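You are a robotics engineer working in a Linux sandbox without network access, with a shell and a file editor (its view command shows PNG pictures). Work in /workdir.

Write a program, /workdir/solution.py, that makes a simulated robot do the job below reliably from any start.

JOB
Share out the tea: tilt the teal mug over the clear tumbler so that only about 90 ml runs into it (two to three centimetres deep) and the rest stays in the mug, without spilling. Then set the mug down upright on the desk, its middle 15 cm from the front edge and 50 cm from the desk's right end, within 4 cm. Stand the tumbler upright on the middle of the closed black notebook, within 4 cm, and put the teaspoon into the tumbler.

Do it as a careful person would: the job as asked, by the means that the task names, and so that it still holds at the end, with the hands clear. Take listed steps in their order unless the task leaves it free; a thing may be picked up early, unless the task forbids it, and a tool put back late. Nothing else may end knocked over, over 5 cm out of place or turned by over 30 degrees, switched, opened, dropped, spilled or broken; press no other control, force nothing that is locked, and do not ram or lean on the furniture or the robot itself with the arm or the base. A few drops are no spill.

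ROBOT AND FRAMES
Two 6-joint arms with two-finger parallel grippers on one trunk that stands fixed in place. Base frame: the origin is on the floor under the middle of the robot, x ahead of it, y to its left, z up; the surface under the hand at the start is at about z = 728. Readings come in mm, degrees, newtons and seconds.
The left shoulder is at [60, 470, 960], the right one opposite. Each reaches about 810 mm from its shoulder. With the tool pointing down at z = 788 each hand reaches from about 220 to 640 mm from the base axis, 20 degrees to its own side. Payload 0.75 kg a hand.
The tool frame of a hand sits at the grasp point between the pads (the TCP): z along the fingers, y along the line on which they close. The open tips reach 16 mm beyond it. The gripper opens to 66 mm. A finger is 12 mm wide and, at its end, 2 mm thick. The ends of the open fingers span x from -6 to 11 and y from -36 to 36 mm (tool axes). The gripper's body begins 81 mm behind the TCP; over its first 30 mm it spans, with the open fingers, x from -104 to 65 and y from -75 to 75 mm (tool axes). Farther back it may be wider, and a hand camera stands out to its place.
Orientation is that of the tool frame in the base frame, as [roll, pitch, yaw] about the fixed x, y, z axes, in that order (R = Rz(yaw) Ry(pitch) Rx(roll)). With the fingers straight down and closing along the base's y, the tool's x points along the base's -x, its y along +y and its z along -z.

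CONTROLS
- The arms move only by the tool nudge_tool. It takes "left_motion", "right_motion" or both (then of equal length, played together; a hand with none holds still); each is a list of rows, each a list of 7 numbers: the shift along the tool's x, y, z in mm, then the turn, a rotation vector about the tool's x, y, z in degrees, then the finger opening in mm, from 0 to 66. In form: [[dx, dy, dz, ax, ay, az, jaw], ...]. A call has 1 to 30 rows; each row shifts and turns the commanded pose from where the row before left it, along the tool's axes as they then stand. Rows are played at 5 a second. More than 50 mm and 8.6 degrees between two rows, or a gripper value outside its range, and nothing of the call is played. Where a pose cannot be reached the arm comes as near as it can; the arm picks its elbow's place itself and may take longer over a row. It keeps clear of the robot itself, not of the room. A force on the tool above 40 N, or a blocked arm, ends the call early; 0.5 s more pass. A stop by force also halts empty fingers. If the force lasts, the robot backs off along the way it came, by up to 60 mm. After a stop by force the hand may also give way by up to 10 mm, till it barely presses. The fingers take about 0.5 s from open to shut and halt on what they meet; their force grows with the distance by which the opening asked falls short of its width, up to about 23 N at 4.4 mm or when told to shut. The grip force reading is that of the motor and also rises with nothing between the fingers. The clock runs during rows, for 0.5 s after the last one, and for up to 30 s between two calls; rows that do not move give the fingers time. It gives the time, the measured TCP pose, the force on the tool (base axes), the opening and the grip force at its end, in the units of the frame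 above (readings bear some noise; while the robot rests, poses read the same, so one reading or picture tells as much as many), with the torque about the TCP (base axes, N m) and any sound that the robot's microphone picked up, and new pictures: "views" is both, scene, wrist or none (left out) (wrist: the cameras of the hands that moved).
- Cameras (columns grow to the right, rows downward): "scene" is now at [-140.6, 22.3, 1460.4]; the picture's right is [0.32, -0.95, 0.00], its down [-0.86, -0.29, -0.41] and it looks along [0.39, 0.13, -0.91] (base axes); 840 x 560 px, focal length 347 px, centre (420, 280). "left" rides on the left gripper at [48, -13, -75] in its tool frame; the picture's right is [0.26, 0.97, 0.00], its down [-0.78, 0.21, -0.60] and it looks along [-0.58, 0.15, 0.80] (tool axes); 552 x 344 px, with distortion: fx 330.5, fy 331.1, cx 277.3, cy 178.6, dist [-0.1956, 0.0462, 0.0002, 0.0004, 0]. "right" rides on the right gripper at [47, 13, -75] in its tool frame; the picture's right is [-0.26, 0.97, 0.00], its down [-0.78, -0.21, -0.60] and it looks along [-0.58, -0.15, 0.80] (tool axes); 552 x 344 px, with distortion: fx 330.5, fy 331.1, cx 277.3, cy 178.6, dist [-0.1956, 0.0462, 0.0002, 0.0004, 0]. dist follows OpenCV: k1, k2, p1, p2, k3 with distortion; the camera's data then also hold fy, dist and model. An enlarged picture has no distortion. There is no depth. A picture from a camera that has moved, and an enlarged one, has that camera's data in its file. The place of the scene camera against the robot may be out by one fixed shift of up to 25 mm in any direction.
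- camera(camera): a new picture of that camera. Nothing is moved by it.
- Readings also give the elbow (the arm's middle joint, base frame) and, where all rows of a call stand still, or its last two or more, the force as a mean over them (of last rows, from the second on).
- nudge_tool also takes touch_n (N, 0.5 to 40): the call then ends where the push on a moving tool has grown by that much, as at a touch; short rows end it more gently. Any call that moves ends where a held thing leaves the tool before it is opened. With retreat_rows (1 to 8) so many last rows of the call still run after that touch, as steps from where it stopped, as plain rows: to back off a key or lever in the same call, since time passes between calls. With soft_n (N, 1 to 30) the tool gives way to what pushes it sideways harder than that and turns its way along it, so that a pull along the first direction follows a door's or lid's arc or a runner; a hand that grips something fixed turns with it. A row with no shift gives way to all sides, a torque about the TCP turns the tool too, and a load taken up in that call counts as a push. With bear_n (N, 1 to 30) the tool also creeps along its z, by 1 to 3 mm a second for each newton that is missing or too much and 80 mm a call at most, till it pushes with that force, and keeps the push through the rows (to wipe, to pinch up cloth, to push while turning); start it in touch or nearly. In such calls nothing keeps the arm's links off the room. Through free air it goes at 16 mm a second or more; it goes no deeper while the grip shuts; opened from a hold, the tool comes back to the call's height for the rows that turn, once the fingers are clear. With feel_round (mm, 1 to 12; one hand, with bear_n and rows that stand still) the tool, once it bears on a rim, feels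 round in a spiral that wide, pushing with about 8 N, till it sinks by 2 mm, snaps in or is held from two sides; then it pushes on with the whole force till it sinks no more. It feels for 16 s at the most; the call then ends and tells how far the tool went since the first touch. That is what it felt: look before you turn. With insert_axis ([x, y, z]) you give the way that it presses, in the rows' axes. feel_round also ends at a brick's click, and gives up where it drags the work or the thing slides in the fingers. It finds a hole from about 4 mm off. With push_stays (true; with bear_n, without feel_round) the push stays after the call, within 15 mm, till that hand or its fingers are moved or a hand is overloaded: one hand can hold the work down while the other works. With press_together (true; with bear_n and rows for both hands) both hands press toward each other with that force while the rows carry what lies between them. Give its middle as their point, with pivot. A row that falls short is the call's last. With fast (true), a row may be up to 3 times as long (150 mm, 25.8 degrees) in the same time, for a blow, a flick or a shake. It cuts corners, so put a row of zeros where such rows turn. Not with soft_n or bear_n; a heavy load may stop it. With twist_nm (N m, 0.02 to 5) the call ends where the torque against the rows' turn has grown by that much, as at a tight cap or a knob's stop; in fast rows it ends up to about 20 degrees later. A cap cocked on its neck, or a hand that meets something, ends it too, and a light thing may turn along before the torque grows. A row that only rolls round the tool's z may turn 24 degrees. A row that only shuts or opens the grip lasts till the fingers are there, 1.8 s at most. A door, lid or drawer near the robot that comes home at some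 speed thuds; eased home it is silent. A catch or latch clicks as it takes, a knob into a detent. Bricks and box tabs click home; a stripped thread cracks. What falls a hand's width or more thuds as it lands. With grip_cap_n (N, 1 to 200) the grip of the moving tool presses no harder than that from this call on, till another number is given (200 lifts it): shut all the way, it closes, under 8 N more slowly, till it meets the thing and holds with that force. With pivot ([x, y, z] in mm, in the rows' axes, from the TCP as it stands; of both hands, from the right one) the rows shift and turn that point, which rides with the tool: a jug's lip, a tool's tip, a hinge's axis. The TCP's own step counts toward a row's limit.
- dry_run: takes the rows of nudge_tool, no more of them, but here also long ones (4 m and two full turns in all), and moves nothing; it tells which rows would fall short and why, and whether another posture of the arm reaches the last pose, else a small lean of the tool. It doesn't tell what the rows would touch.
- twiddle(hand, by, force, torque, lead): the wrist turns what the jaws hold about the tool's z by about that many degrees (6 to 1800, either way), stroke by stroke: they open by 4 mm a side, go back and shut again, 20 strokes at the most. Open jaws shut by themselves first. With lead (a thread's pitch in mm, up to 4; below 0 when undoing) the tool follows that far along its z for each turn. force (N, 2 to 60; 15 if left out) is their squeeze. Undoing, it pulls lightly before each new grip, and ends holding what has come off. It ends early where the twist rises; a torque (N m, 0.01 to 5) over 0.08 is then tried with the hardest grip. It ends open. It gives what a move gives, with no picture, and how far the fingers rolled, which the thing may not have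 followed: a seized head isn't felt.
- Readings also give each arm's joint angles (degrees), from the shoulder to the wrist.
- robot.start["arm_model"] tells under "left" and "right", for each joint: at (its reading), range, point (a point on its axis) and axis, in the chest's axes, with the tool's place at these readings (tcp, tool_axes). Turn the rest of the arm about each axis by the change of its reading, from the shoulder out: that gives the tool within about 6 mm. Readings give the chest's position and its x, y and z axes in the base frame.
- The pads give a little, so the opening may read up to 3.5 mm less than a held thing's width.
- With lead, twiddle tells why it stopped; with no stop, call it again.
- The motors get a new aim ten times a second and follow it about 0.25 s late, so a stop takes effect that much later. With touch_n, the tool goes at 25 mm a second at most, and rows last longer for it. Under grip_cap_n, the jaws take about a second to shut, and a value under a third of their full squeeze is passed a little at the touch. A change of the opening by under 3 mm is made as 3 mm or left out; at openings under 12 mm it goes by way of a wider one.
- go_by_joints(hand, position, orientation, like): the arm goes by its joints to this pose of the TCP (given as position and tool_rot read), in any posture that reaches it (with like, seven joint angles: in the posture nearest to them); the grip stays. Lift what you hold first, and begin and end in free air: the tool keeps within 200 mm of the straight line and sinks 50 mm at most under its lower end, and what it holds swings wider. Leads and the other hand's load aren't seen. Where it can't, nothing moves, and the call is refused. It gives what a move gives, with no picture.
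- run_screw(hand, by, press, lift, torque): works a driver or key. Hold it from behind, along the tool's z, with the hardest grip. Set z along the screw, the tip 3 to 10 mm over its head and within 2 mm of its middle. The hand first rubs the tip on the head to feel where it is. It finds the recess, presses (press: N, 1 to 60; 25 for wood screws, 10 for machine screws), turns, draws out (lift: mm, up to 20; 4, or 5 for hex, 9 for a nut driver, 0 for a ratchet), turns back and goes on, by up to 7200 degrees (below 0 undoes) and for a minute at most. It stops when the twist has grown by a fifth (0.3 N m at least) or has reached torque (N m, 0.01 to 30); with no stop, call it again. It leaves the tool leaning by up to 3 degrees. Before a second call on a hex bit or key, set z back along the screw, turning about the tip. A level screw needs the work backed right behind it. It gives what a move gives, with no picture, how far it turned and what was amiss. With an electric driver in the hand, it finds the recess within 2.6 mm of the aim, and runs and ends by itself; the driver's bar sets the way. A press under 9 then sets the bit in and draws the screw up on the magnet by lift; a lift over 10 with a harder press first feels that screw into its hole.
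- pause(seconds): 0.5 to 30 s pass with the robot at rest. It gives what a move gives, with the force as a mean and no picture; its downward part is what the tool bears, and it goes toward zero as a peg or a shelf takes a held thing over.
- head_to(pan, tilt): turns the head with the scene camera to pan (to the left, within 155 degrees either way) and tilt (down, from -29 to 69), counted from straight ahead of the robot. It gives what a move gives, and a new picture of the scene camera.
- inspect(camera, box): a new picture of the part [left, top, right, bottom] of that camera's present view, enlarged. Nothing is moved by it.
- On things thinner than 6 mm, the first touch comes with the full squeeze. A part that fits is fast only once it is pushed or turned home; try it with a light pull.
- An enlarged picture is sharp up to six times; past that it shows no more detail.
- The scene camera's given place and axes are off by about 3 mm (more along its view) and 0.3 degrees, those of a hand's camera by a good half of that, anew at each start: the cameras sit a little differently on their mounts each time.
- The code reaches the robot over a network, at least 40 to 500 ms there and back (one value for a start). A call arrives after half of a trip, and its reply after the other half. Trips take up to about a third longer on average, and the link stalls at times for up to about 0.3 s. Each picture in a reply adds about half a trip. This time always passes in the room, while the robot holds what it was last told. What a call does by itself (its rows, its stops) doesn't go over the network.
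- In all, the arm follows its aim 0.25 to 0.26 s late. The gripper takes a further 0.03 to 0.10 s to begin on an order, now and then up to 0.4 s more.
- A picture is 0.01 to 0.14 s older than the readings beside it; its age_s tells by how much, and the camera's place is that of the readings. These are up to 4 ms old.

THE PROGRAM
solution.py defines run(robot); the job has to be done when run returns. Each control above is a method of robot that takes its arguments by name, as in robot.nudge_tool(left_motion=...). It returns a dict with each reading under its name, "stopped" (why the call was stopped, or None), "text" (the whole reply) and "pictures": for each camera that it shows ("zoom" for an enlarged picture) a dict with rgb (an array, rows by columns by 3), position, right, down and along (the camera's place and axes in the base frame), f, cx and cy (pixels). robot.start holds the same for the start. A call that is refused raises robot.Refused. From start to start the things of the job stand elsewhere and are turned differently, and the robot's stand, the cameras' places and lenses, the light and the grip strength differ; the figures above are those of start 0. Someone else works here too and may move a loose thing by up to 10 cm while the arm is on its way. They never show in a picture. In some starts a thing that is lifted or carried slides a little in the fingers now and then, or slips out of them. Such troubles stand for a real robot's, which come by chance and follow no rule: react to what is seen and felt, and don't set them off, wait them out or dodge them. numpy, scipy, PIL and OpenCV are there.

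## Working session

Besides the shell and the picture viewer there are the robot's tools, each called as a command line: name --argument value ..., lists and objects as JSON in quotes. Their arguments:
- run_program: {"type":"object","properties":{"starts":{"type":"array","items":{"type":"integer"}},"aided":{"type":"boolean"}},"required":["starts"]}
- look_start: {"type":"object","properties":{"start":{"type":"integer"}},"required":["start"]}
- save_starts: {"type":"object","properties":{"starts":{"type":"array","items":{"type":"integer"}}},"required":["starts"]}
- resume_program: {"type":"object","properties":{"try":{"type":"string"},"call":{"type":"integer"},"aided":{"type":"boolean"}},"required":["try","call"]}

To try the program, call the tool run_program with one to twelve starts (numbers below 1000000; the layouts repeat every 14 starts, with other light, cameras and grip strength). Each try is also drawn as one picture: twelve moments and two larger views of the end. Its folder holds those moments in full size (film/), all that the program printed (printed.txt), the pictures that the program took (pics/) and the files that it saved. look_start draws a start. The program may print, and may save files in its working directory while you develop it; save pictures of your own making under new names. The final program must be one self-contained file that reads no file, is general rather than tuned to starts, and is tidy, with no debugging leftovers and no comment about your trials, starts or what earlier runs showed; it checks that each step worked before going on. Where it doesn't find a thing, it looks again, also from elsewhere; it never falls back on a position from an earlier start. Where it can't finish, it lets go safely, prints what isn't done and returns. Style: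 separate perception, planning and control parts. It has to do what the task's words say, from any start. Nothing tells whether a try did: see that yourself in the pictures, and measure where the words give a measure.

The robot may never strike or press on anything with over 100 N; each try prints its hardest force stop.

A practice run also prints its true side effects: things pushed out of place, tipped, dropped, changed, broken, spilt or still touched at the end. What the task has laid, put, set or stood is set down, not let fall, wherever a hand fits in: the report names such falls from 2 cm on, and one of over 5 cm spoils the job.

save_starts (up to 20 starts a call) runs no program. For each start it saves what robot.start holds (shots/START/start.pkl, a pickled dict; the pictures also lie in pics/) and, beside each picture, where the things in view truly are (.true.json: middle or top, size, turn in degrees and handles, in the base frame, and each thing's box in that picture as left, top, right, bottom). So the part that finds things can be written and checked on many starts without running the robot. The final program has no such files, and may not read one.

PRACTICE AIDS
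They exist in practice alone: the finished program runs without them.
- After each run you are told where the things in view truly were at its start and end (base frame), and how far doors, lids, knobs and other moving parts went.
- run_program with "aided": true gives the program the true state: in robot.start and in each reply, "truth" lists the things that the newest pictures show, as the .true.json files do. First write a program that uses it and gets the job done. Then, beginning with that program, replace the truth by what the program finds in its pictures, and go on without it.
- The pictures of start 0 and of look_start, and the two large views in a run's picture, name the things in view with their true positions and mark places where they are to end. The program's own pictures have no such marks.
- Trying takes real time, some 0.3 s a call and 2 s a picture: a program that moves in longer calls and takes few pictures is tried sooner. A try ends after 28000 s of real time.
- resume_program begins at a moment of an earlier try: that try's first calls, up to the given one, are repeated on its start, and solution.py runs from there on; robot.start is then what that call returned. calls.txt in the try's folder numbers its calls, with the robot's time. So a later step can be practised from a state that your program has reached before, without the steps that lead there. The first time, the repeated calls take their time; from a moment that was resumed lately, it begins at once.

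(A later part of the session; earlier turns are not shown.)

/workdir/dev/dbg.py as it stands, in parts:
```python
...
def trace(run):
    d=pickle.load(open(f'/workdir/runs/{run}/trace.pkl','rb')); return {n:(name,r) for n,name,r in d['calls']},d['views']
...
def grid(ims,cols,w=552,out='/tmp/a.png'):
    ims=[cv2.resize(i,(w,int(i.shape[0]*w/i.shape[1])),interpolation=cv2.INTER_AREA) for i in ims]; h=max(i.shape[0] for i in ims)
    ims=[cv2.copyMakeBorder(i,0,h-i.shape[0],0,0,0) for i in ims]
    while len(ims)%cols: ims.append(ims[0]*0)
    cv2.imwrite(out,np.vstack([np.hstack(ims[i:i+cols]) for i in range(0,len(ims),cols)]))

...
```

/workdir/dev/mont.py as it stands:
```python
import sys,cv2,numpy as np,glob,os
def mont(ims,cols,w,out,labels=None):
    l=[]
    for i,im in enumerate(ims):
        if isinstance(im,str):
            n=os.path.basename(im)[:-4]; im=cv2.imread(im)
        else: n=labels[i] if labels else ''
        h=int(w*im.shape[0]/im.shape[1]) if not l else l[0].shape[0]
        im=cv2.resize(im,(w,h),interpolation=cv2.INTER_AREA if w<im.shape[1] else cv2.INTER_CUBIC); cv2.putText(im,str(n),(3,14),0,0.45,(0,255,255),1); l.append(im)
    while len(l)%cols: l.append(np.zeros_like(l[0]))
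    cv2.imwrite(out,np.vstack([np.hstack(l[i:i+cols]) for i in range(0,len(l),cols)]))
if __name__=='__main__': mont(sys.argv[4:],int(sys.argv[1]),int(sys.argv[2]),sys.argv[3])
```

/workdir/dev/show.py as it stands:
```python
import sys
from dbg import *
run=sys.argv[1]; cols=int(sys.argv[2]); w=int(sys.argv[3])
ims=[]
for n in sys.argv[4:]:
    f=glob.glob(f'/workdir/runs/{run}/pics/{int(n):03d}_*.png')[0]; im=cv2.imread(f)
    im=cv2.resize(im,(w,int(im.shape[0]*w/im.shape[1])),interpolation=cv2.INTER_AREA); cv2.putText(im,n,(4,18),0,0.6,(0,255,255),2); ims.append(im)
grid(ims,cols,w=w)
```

View /workdir/runs/039_start40014/film.png

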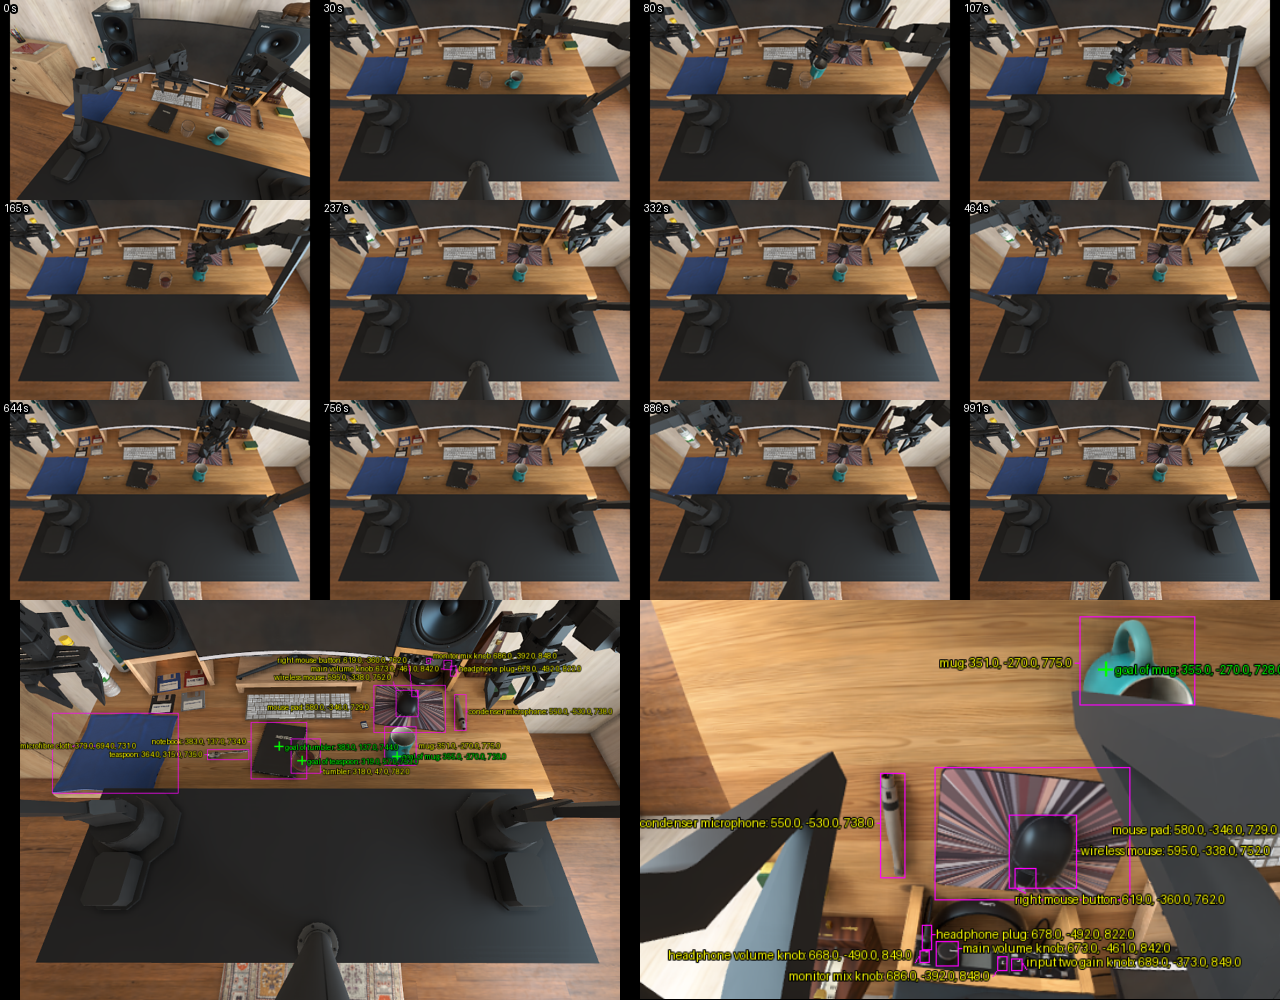

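```bash
cd /workdir/runs; grep -n 'move_tumbler' 039_start40014/log.txt | head -2; awk '/^move_tumbler/{f=1} f' 039_start40014/log.txt | head -75 | cut -c1-170
```

```text
112:move_tumbler [86] 
132:MISHAP in move_tumbler the left arm was stopped in row 9 (left hand): the held thing left the tool
move_tumbler [86] 
take_vessel [86] 
  choose tumbler 10 left face 105 lean -0
  [87] l n=26 at [ 421.3  294.  1002.1] err [-0.7 -2.7 -0.5] w=40.1 f=-3.7 t=193
  [88] l n=26 at [295.2  -9.9 878.3] err [ 0.1 -4.4  4.6] w=40.1 f=4.4 t=199
  [89] find_rim: rim[296.6 -52.1 822.7] tilt 11.3@69 hNone q=0.94 pic=89
  [90] l n=7 at [280.4 -15.  844.9] err [-4.4  2.5 -1.8] w=40.1 f=0.4 t=202
  [91] l n=2 at [284.9 -18.4 845.5] err [ 0.1 -0.9 -1.2] w=40.1 f=1.4 t=203
  [92] find_rim: rim[298.2 -49.6 822.3] tilt 11.7@71 hNone q=0.92 pic=92
  [93] l n=6 at [288.9 -13.7 817.4] err [2.6 1.4 3.1] w=40.1 f=5.3 t=206
  [94] l n=2 at [284.4 -14.2 811.8] err [-1.9  0.9 -2.5] w=40.1 f=4.9 t=207
  [95] l n=2 at [285.4 -16.2 815.3] err [-0.9 -1.1  1. ] w=40.1 f=-2.0 t=209
  [96] find_rim: rim[299.8 -47.6 823.6] tilt 10.5@68 hNone q=0.89 pic=96
  [97] l n=5 at [291.  -12.2 795.5] err [3.1 0.9 1.9] w=40.1 f=4.5 t=211
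  [98] l n=2 at [287.1 -12.4 792.6] err [-0.8  0.7 -1. ] w=40.1 f=2.6 t=212
  [99] l n=3 at [285.5 -13.3 792.4] err [-2.  -0.6  0.2] w=4.8 f=5.1 t=214
  [100] l n=13 at [283.8  -9.9 852. ] err [-1.7  3.4 -9.4] w=4.1 f=-13.3 t=218
  grip [ 36.4   2.5 -30. ] [ -0.    0.  -57.3] drift [-7.1 -7.6  4.8]
STOPPED stopped in row 9 (left hand): the held thing left the tool; the commanded pose is now the measured one | 220.9
  [101] l n=15 at [338.4  96.5 864.4] err [-28.2 -71.    6.7] w=0.0 f=0.2 t=221
MISHAP in move_tumbler the left arm was stopped in row 9 (left hand): the held thing left the tool
recover [101] 
  [102] l n=3 at [338.1  95.8 866.5] err [-0.9 -0.4  2.2] w=32.0 f=-4.5 t=222
  [103] l n=7 at [337.9  95.1 925.1] err [-0.2 -0.7  7.1] w=32.0 f=-9.4 t=225
  [104] l n=26 at [ 396.2  343.1 1012.9] err [-0.4  0.5  2.6] w=32.0 f=3.0 t=231
  [105] l n=26 at [ 291.   521.4 1049.4] err [-1.6  2.   0.3] w=32.0 f=6.3 t=237
  [107] find_mug: rim[ 368.4 -265.3  824. ] tilt 0.0@0 h-168 q=0.88 pic=107
  [108] find_notebook: [378.5 132.9 741. ] yaw 171 q=0.64 m=0.85 pic=108
  [109] find_tumbler: None q=0.26 pic=109
  [110] find_tumbler_on: None q=0.31 pic=110
  [111] find_tumbler: rim[497.7 176.3 818.7] tilt 0.0@-18 hNone q=0.53 pic=111
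  [112] find_tumbler: None q=0.33 pic=112
  [113] find_tumbler: rim[ 529.5 -232.   818.7] tilt 0.0@-7 hNone q=0.50 pic=113
  [114] find_tumbler: None q=0.41 pic=114
  [115] find_tumbler: rim[497.9 158.7 818.7] tilt 0.0@71 hNone q=0.44 pic=115
  [116] find_tumbler: None q=0.36 pic=116
  [117] find_tumbler: None q=0.39 pic=117
  [118] find_tumbler: rim[ 529.1 -232.   818.7] tilt 0.0@-16 hNone q=0.44 pic=118
  [119] find_tumbler: None q=0.47 pic=119
  [120] r n=16 at [ 248.4 -144.1 1006.7] err [ 2.3  1.7 -6.3] w=65.6 f=-4.0 t=256
  [122] r n=16 at [ 288.6 -419.3 1051.4] err [-4.   1.3  2.3] w=65.6 f=3.6 t=261
  [122] find_tumbler: rim[ 457.2 -213.6  818.7] tilt 0.0@31 hNone q=0.51 pic=121
  [123] find_tumbler: None q=0.29 pic=123
  [124] r n=10 at [ 310.2 -248.4 1013.3] err [1.7 2.3 0.3] w=65.6 f=-2.5 t=265
  [126] r n=10 at [ 290.  -419.8 1046.2] err [-2.6  0.8 -2.9] w=65.6 f=3.3 t=269
  [126] find_tumbler: rim[ 462.  -320.9  818.7] tilt 0.0@67 hNone q=0.41 pic=125
  [127] find_tumbler: None q=0.31 pic=127
  [128] l n=13 at [ 321.   327.7 1011.6] err [-1.7 -0.3 -1.4] w=66.0 f=-4.6 t=273
  [130] l n=12 at [ 294.1  519.2 1051.8] err [ 1.5 -0.2  2.7] w=66.0 f=3.9 t=277
  [130] find_tumbler: rim[519.  199.8 818.7] tilt 0.0@87 hNone q=0.47 pic=129
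  [131] find_tumbler: None q=0.32 pic=131
  [132] r n=8 at [ 179.2 -497.1 1015.4] err [-1.4 -2.   2.4] w=65.6 f=4.9 t=281
  [134] r n=8 at [ 294.  -417.5 1045.3] err [ 1.4  3.1 -3.8] w=65.6 f=-5.2 t=284
  [134] find_tumbler: rim[ 435.5 -424.9  818.7] tilt 0.0@-25 hNone q=0.52 pic=133
  [135] find_tumbler: None q=0.30 pic=135
recover [135] 
  [137] find_mug: rim[ 368.4 -265.3  824. ] tilt 0.0@0 h-168 q=0.88 pic=137
  [138] find_notebook: [378.5 132.8 741. ] yaw 171 q=0.64 m=0.85 pic=138
  [139] find_tumbler: None q=0.32 pic=139
  [140] find_tumbler_on: None q=0.29 pic=140
  [141] find_tumbler: None q=0.46 pic=141
  [142] find_tumbler: rim[ 529.5 -231.7  818.7] tilt 0.0@-8 hNone q=0.43 pic=142
  [143] find_tumbler: None q=0.47 pic=143
  [144] find_tumbler: rim[497.9 158.7 818.7] tilt 0.0@83 hNone q=0.44 pic=144
  [145] find_tumbler: None q=0.34 pic=145
  [146] find_tumbler: None q=0.44 pic=146
  [147] find_tumbler: rim[ 529.1 -232.3  818.7] tilt 0.0@-17 hNone q=0.44 pic=147
  [148] find_tumbler: None q=0.44 pic=148
  [149] r n=15 at [ 246.8 -145.7 1016.2] err [0.7 0.1 3.2] w=65.6 f=-3.9 t=306
  [151] r n=16 at [ 288.3 -419.4 1050.3] err [-4.3  1.2  1.2] w=65.6 f=-0.4 t=310
  [151] find_tumbler: rim[ 467.3 -221.6  818.7] tilt 0.0@-135 hNone q=0.47 pic=150
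  [152] find_tumbler: None q=0.28 pic=152
  [153] r n=10 at [ 312.  -250.  1008.7] err [ 3.5  0.7 -4.3] w=65.6 f=-3.4 t=314
  [155] r n=10 at [ 288.5 -420.  1051. ] err [-4.1  0.6  1.9] w=65.6 f=3.1 t=318
  [155] find_tumbler: rim[ 462.1 -320.8  818.7] tilt 0.0@75 hNone q=0.44 pic=154
```

```bash
cd /workdir/runs; awk '/^put_spoon/{f=1} f' 039_start313/log.txt | head -150 | cut -c1-150
```

```text
put_spoon [125] 
  [126] find_spoon: [293.3 328.4 728. ] yaw 295 q=0.91 m=0.63 pic=126
  [126] search_spoon: [293.3 328.4 728. ] yaw 295 q=0.91 m=0.63 pic=126
take_spoon [127] 
  choose teaspoon 12 left face -65 lean 10
  [128] l n=23 at [275.5 365.5 815.7] err [ 0.8 -3.6 -1.3] w=66.0 f=7.0 t=239
  [129] find_spoon: [282.2 326.7 728. ] yaw 298 q=0.82 m=0.71 pic=129
  [130] l n=8 at [267.3 354.8 774.6] err [-0.  -0.4  0.8] w=49.9 f=6.7 t=242
  [131] find_spoon: [283.2 329.7 728. ] yaw 298 q=0.78 m=0.72 pic=131
  [132] l n=4 at [268.7 357.  755.5] err [ 0.7 -1.1  0.7] w=32.0 f=6.4 t=243
  [133] l n=2 at [268.2 357.5 753.7] err [-0.6  0.6  0.5] w=32.0 f=6.6 t=244
  [134] l n=2 at [267.2 358.2 751.8] err [-1.6  1.3  0.6] w=32.0 f=6.5 t=245
  [135] l n=2 at [267.2 358.3 750.2] err [-1.6  1.4  1. ] w=32.0 f=7.2 t=246
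  [136] l n=2 at [267.2 358.7 748.2] err [-1.6  1.8  1. ] w=32.0 f=7.7 t=248
  [137] l n=2 at [266.7 358.6 745.5] err [-2.1  1.7  0.3] w=32.0 f=7.7 t=248
  [138] l n=2 at [269.2 357.4 744. ] err [0.4 0.5 0.8] w=32.0 f=8.8 t=250
  [139] l n=2 at [269.3 357.5 743.8] err [0.5 0.6 2.6] w=32.0 f=17.1 t=250
  [140] l n=2 at [269.4 357.4 743.9] err [-0.4 -0.   0.4] w=31.7 f=-4.7 t=252
STOPPED stopped in row 1 (left hand): the force on the tool passed its limit at 40 N (the readings are from after the stop); the commanded pose is now
  [141] l n=3 at [263.5 355.1 744.7] err [-6.3 -2.3  1.2] w=8.3 f=-0.7 t=253
MISHAP in take_spoon the left arm was stopped in row 1 (left hand): the force on the tool passed its limit at 40 N (the readings are from after the st
MISHAP in put_spoon the left arm was stopped in row 1 (left hand): the force on the tool passed its limit at 40 N (the readings are from after the sto
recover [141] 
  [142] l n=3 at [261.7 354.8 744.7] err [-1.8 -0.5  0.6] w=31.5 f=-4.8 t=254
  [143] l n=19 at [260.2 357.3 919. ] err [-1.5  2.5  1. ] w=31.5 f=-10.8 t=259
  [144] l n=22 at [ 292.1  520.7 1047.7] err [-0.5  1.3 -1.4] w=31.5 f=-9.4 t=264
  [146] find_mug: rim[ 408.6 -266.2  824. ] tilt 0.0@0 h-159 q=0.90 pic=146
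  [147] find_notebook: [357.5  94.7 741. ] yaw 8 q=0.54 m=0.86 pic=147
  [148] find_tumbler_on: rim[361.   90.4 831.7] tilt 0.0@0 hNone q=0.61 pic=148
put_spoon [148] 
  [149] find_spoon: [284.5 326.3 728. ] yaw 315 q=0.73 m=0.73 pic=149
  [149] search_spoon: [284.5 326.3 728. ] yaw 315 q=0.73 m=0.73 pic=149
take_spoon [150] 
  choose teaspoon 12 left face -45 lean 20
  [151] l n=18 at [263.1 345.5 815.8] err [-0.7 -1.3 -1.6] w=65.5 f=6.8 t=285
  [152] find_spoon: [276.  323.7 728. ] yaw 316 q=0.60 m=0.61 pic=152
  [153] l n=8 at [254.3 343.3 773.4] err [-0.3 -0.7  0.4] w=50.4 f=6.7 t=287
  [154] find_spoon: [277.7 325.8 728. ] yaw 317 q=0.67 m=0.64 pic=154
  [155] l n=4 at [255.6 347.5 754.8] err [-0.6  1.4  0.8] w=31.5 f=6.4 t=289
  [156] l n=2 at [255.1 347.9 752.5] err [-0.8  0.4  0.3] w=31.5 f=6.5 t=290
  [157] l n=2 at [256.2 347.1 751. ] err [ 0.3 -0.4  0.8] w=31.5 f=4.2 t=291
  [158] l n=2 at [255.6 347.5 748.7] err [-0.3  0.   0.5] w=31.5 f=5.7 t=292
  [159] l n=2 at [255.1 347.9 746.3] err [-0.8  0.4  0.1] w=31.5 f=5.1 t=293
  [160] l n=2 at [254.7 348.4 744.2] err [-1.2  0.9  0. ] w=31.7 f=8.7 t=294
  [161] l n=2 at [254.8 348.4 744.1] err [-1.1  0.9  1.9] w=31.5 f=14.8 t=295
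  [162] l n=2 at [254.8 348.2 744.2] err [ 0.1 -0.2  0.7] w=31.7 f=-2.5 t=296
  [163] l n=3 at [254.7 346.5 744.7] err [ 0.  -1.9  1.2] w=1.3 f=0.3 t=298
  [164] l n=13 at [254.8 345.  856.5] err [ 0.1 -1.5  1.8] w=1.3 f=-11.4 t=301
  grip [-29.5   0.   15. ] [-19.6   0.  -53.8] drift [-6.8 -0.5  0. ]
  [165] l n=16 at [282.9 175.3 895.4] err [-0.5  2.9 -6.1] w=1.3 f=-1.6 t=305
  [166] l n=16 at [326.1  56.9 940.3] err [-0.9  0.5  0.4] w=1.3 f=4.8 t=309
  grip [-29.5   0.   15. ] [-19.6   0.  -53.8] drift [-6.8 -0.5  0. ]
  [167] find_tumbler_on: rim[360.8  90.4 831.7] tilt 0.0@0 hNone q=0.59 pic=167
  [168] find_held_spoon: None q=0.00 m=0.10 pic=168
MISHAP in put_spoon the teaspoon is not to be seen in the hand
recover [168] 
put_back [168] 
  grip [-29.5   0.   15. ] [-19.6   0.  -53.8] drift [-6.8 -0.5  0. ]
  [169] l n=4 at [326.5  56.9 958.3] err [ 0.4 -0.  -2.4] w=1.3 f=-8.2 t=315
  [170] l n=16 at [287.9 177.7 913.3] err [0.6 0.1 2.6] w=1.3 f=-3.3 t=319
  [171] l n=16 at [263.3 345.9 856.9] err [-0.2 -1.2  3.9] w=1.3 f=-4.1 t=323
  grip [-29.5   0.   15. ] [-19.6   0.  -53.8] drift [-6.8 -0.5  0. ]
stand [171] 
  [172] l n=16 at [255.4 347.1 756.3] err [-1.3  0.5 -1.7] w=1.3 f=6.1 t=326
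  [173] l n=2 at [254.5 347.6 754.7] err [-1.5  1.   1. ] w=1.3 f=6.2 t=327
  [174] l n=2 at [253.1 348.5 752.2] err [-2.9  1.9  0.5] w=1.3 f=6.4 t=328
  [175] l n=2 at [252.7 348.4 749.5] err [-3.3  1.8 -0.2] w=1.3 f=6.5 t=329
  [176] l n=2 at [252.9 348.3 747.6] err [-3.1  1.7 -0.1] w=1.3 f=6.9 t=330
  [177] l n=2 at [254.1 347.6 745.9] err [-1.9  1.   0.2] w=1.3 f=7.2 t=332
  [178] l n=2 at [253.9 348.  744.3] err [-2.1  1.4  0.6] w=1.3 f=8.1 t=332
  [179] l n=2 at [253.  347.8 742.7] err [-3.   1.2  1. ] w=1.3 f=12.7 t=334
  [180] l n=2 at [252.6 347.3 741.2] err [-3.4  0.7  1.5] w=1.3 f=13.8 t=334
  [181] l n=2 at [252.2 347.6 741.2] err [-0.1  0.3  0.5] w=1.3 f=-11.0 t=336
  [182] l n=3 at [244.3 342.9 742. ] err [-8.  -4.4  1.3] w=29.9 f=-5.6 t=337
  [183] l n=10 at [253.2 348.6 828.9] err [8.9 5.7 1.9] w=32.5 f=-10.7 t=340
  [184] l n=10 at [254.5 347.9 918.5] err [ 1.3 -0.7  0.5] w=32.5 f=-10.2 t=342
  [185] l n=18 at [ 290.3  517.8 1049.1] err [-2.3 -1.6  0. ] w=32.5 f=-9.2 t=346
  [187] find_mug: rim[ 408.5 -266.3  824. ] tilt 0.0@0 h-159 q=0.89 pic=187
  [188] find_notebook: [357.5  94.7 741. ] yaw 8 q=0.53 m=0.86 pic=188
  [189] find_tumbler_on: rim[361.   90.4 831.7] tilt 0.0@0 hNone q=0.61 pic=189
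  [190] spoon_shows_in: False q=0.00 pic=190
put_spoon [190] 
  [191] l n=12 at [ 323.7  329.3 1008. ] err [ 1.   1.3 -5. ] w=66.0 f=-4.6 t=355
  [193] l n=12 at [ 291.6  519.6 1052.8] err [-1.   0.2  3.7] w=66.0 f=4.4 t=358
  [193] find_spoon: [586.2 414.7 728. ] yaw 9 q=0.37 m=0.54 pic=192
  [193] search_spoon: None q=0.37 m=0.54 pic=192
  [194] r n=10 at [ 308.1 -250.4 1009.4] err [-0.4  0.3 -3.6] w=66.0 f=-3.4 t=369
  [196] r n=10 at [ 291.8 -420.1 1052.7] err [-0.8  0.5  3.6] w=66.0 f=3.8 t=372
  [196] find_spoon: None q=0.30 m=0.42 pic=195
  [196] search_spoon: None q=0.30 m=0.42 pic=195
  [197] l n=12 at [ 321.   327.6 1009. ] err [-1.7 -0.4 -4. ] w=66.0 f=-4.2 t=385
  [199] l n=13 at [ 292.2  520.  1052.9] err [-0.4  0.6  3.8] w=66.0 f=3.8 t=389
  [199] find_spoon: None q=0.36 m=0.52 pic=198
  [199] search_spoon: None q=0.36 m=0.52 pic=198
  [200] r n=8 at [ 180.9 -497.5 1011.8] err [ 0.3 -2.4 -1.2] w=66.0 f=4.3 t=400
  [202] r n=8 at [ 291.9 -414.4 1046.1] err [-0.7  6.2 -3. ] w=66.0 f=-2.1 t=403
  [202] find_spoon: [ 243.5 -595.8  728. ] yaw 268 q=0.47 m=0.61 pic=201
  [202] search_spoon: None q=0.47 m=0.61 pic=201
MISHAP in put_spoon the teaspoon is not to be found
recover [202] 
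  [204] find_mug: rim[ 408.5 -266.2  824. ] tilt 0.0@0 h-159 q=0.89 pic=204
  [205] find_notebook: [357.5  94.7 741. ] yaw 8 q=0.53 m=0.86 pic=205
  [206] find_tumbler_on: rim[361.   90.4 831.7] tilt 0.0@0 hNone q=0.62 pic=206
  [207] spoon_shows_in: False q=0.00 pic=207
put_spoon [207] 
  [208] find_spoon: [270.8 328.1 728. ] yaw 346 q=0.67 m=0.68 pic=208
  [208] search_spoon: [270.8 328.1 728. ] yaw 346 q=0.67 m=0.68 pic=208
take_spoon [209] 
  choose teaspoon 12 left face -14 lean 20
  [210] l n=17 at [239.7 335.  816.7] err [-2.9 -0.1 -0.7] w=66.0 f=7.5 t=434
  [211] find_spoon: [263.3 327.4 728. ] yaw 346 q=0.60 m=0.56 pic=211
  [212] l n=8 at [234.5 334.1 772.5] err [-0.2 -0.7 -0.5] w=49.9 f=5.9 t=436
  [213] find_spoon: [267.2 330.  728. ] yaw 345 q=0.74 m=0.56 pic=213
  [214] l n=4 at [238.  338.  753.6] err [-0.7  0.3 -0.4] w=32.0 f=7.2 t=438
  [215] l n=2 at [238.5 338.3 751.8] err [0.4 0.4 0.7] w=32.0 f=7.4 t=439
  [216] l n=2 at [240.5 336.7 749.7] err [ 2.4 -1.2  0.6] w=32.0 f=5.2 t=440
  [217] l n=2 at [241.2 336.6 748.6] err [ 3.1 -1.3  1.5] w=32.0 f=6.0 t=441
  [218] l n=2 at [240.8 337.2 746.1] err [ 2.7 -0.7  1. ] w=32.0 f=5.8 t=442
  [219] l n=2 at [240.2 337.4 743.3] err [ 2.1 -0.5  0.2] w=32.0 f=6.9 t=443
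  [220] l n=2 at [241.  336.7 742.4] err [ 2.9 -1.2  1.3] w=32.0 f=7.4 t=444
  [221] l n=2 at [240.6 336.9 739.6] err [ 2.5 -1.   0.5] w=32.0 f=7.0 t=445
  [222] l n=2 at [240.9 336.8 738.3] err [ 2.8 -1.1  1.2] w=32.0 f=7.2 t=446
  [223] l n=2 at [240.1 337.6 736.1] err [ 2.  -0.3  1. ] w=32.0 f=8.0 t=447
  [224] l n=2 at [240.6 337.2 734.3] err [ 2.5 -0.7  1.2] w=32.0 f=6.7 t=448
  [225] l n=2 at [240.1 337.4 732. ] err [ 2.  -0.5  0.9] w=32.0 f=6.9 t=449
  [226] l n=2 at [240.2 337.5 730. ] err [ 2.1 -0.4  0.9] w=32.0 f=6.5 t=450
  [227] l n=2 at [240.2 337.4 728.4] err [ 2.1 -0.5  1.3] w=32.0 f=10.2 t=451
  [228] l n=2 at [240.1 337.3 728.2] err [ 2.  -0.6  3.1] w=32.0 f=16.4 t=452
  [229] l n=2 at [240.2 337.4 728.3] err [ 0.3 -0.2  0.6] w=32.0 f=-7.9 t=453
  [230] l n=3 at [240.3 337.2 728.2] err [ 0.4 -0.4  0.5] w=7.0 f=-3.0 t=455
  [231] l n=13 at [240.  338.7 840.2] err [-0.3  1.5  2. ] w=7.0 f=-10.8 t=458
  grip [-29.5   0.   15. ] [-19.6   0.  -53.8] drift [-3.6  1.9  0. ]
  [232] l n=25 at [327.7  57.4 932. ] err [ 0.8  1.  -7.9] w=7.0 f=1.9 t=464
  grip [-29.5   0.   15. ] [-19.6   0.  -53.8] drift [-3.6  1.9  0. ]
  [233] find_tumbler_on: rim[360.8  90.4 831.7] tilt 0.0@0 hNone q=0.54 pic=233
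  [234] find_held_spoon: None q=0.00 m=0.09 pic=234
MISHAP in put_spoon the teaspoon is not to be seen in the hand
recover [234] 
put_back [234] 
  grip [-29.5   0.   15. ] [-19.6   0.  -53.8] drift [-3.6  1.9  0. ]
  [235] l n=4 at [328.3  58.4 958.4] err [ 0.6  1.  -2.3] w=7.0 f=-9.0 t=470
  [236] l n=27 at [242.7 332.5 857.9] err [ 0.5 -2.7  4.9] w=7.0 f=-3.1 t=476
  grip [-29.5   0.   15. ] [-19.6   0.  -53.8] drift [-3.6  1.9  0. ]
stand [236] 
  [237] l n=16 at [237.  337.8 755.9] err [-1.6  0.7 -2.1] w=7.0 f=6.0 t=480
  [238] l n=2 at [236.7 338.1 754.6] err [-0.7  0.4  0.8] w=7.0 f=6.9 t=481
  [239] l n=2 at [235.9 338.6 752.7] err [-1.5  0.9  0.9] w=7.0 f=6.2 t=482
  [240] l n=2 at [235.3 338.9 750.1] err [-2.1  1.2  0.3] w=7.0 f=6.6 t=483
  [241] l n=2 at [235.2 339.  747.1] err [-2.2  1.3 -0.7] w=7.0 f=6.0 t=484
  [242] l n=2 at [235.9 338.6 745.6] err [-1.5  0.9 -0.2] w=7.0 f=7.0 t=485
```

```bash
cd /workdir/dev; python show.py 039_start313 3 640 126 131 149 154 168 208 213 234 233; cp /tmp/a.png /tmp/b.png; python show.py 039_start40014 3 640 108 109 110 111 121 129
```

```text
Traceback (most recent call last):
  File "/workdir/dev/show.py", line 6, in <module>
    f=glob.glob(f'/workdir/runs/{run}/pics/{int(n):03d}_*.png')[0]; im=cv2.imread(f)
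      ~~~~~~~~~~~~~~~~~~~~~~~~~~~~~~~~~~~~~~~~~~~~~~~~~~~~~~~~~^^^
IndexError: list index out of range
Traceback (most recent call last):
  File "/workdir/dev/show.py", line 6, in <module>
    f=glob.glob(f'/workdir/runs/{run}/pics/{int(n):03d}_*.png')[0]; im=cv2.imread(f)
      ~~~~~~~~~~~~~~~~~~~~~~~~~~~~~~~~~~~~~~~~~~~~~~~~~~~~~~~~~^^^
IndexError: list index out of range
```

View /tmp/b.png

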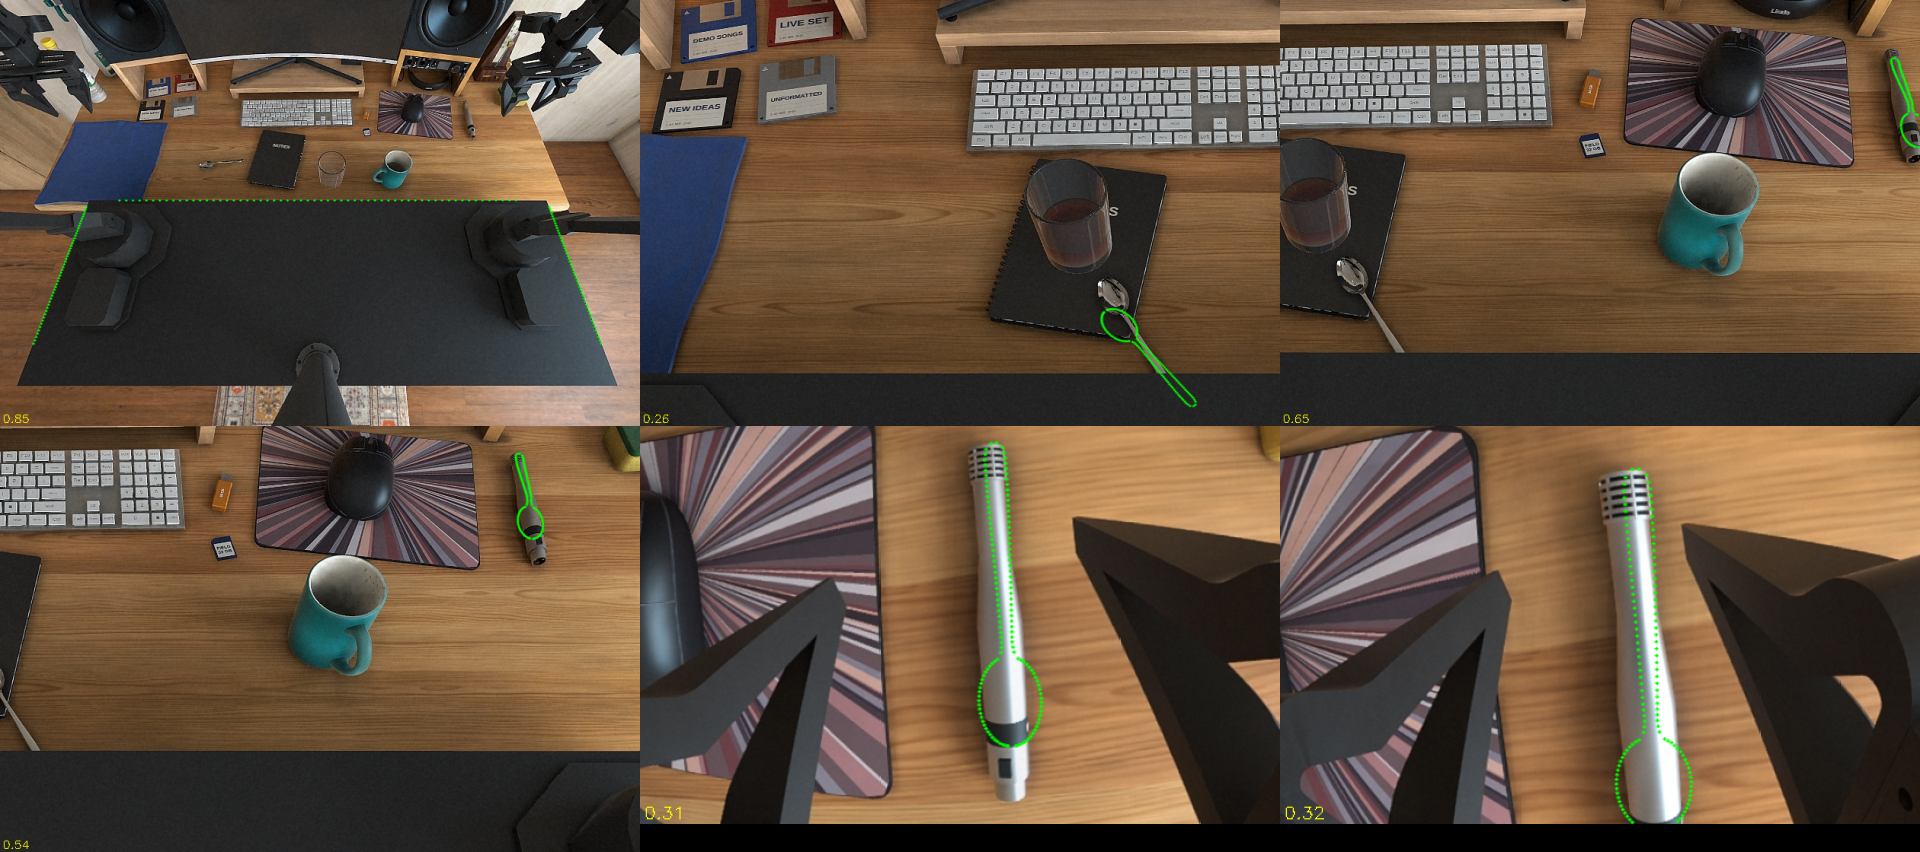

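View /tmp/a.png

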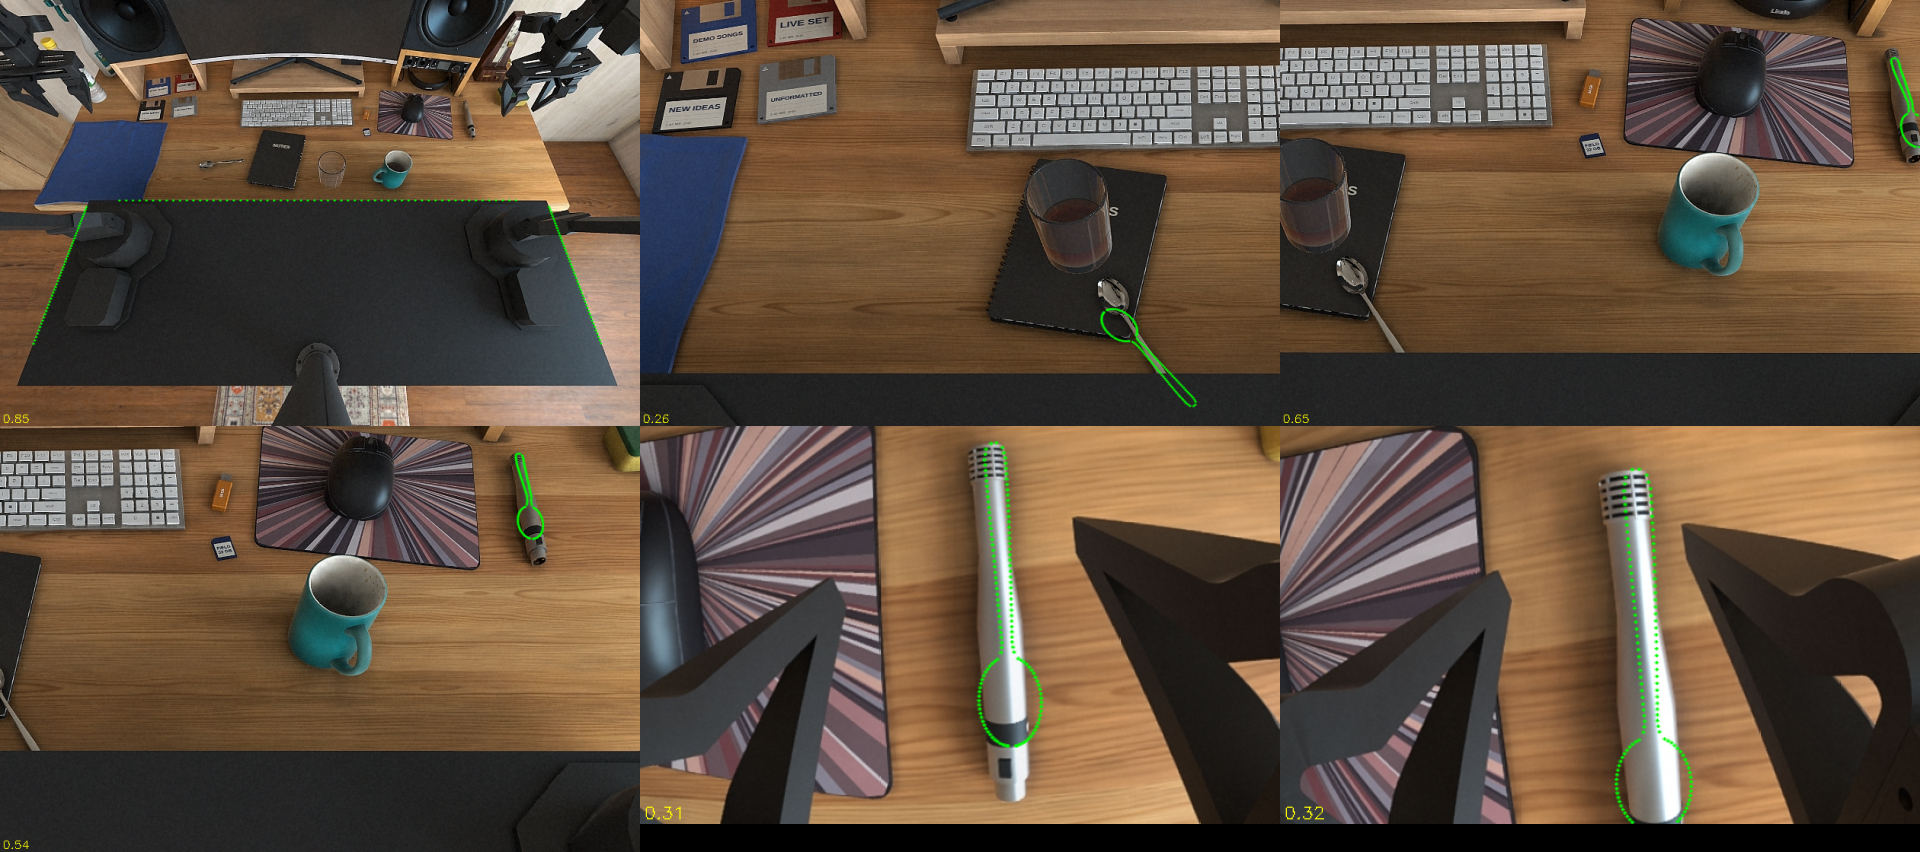

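```bash
cd /workdir/dev; cat > showt.py <<'E'
import sys
from dbg import *
C,V=trace(sys.argv[1]); cols=int(sys.argv[2]); w=int(sys.argv[3]); ims=[]
for n in sys.argv[4:]:
    im=list(C[int(n)][1]['pictures'].values())[0]['rgb'][:,:,::-1].copy()
    im=cv2.resize(im,(w,int(im.shape[0]*w/im.shape[1])),interpolation=cv2.INTER_AREA); cv2.putText(im,n,(4,18),0,0.6,(0,255,255),2); ims.append(im)
grid(ims,cols,w=w)
E
python showt.py 039_start313 3 560 126 131 149 154 168 208 213 234 233 && cp /tmp/a.png /tmp/b.png && python showt.py 039_start40014 3 600 108 109 110 111 121 129
```

```text
(no output)
```

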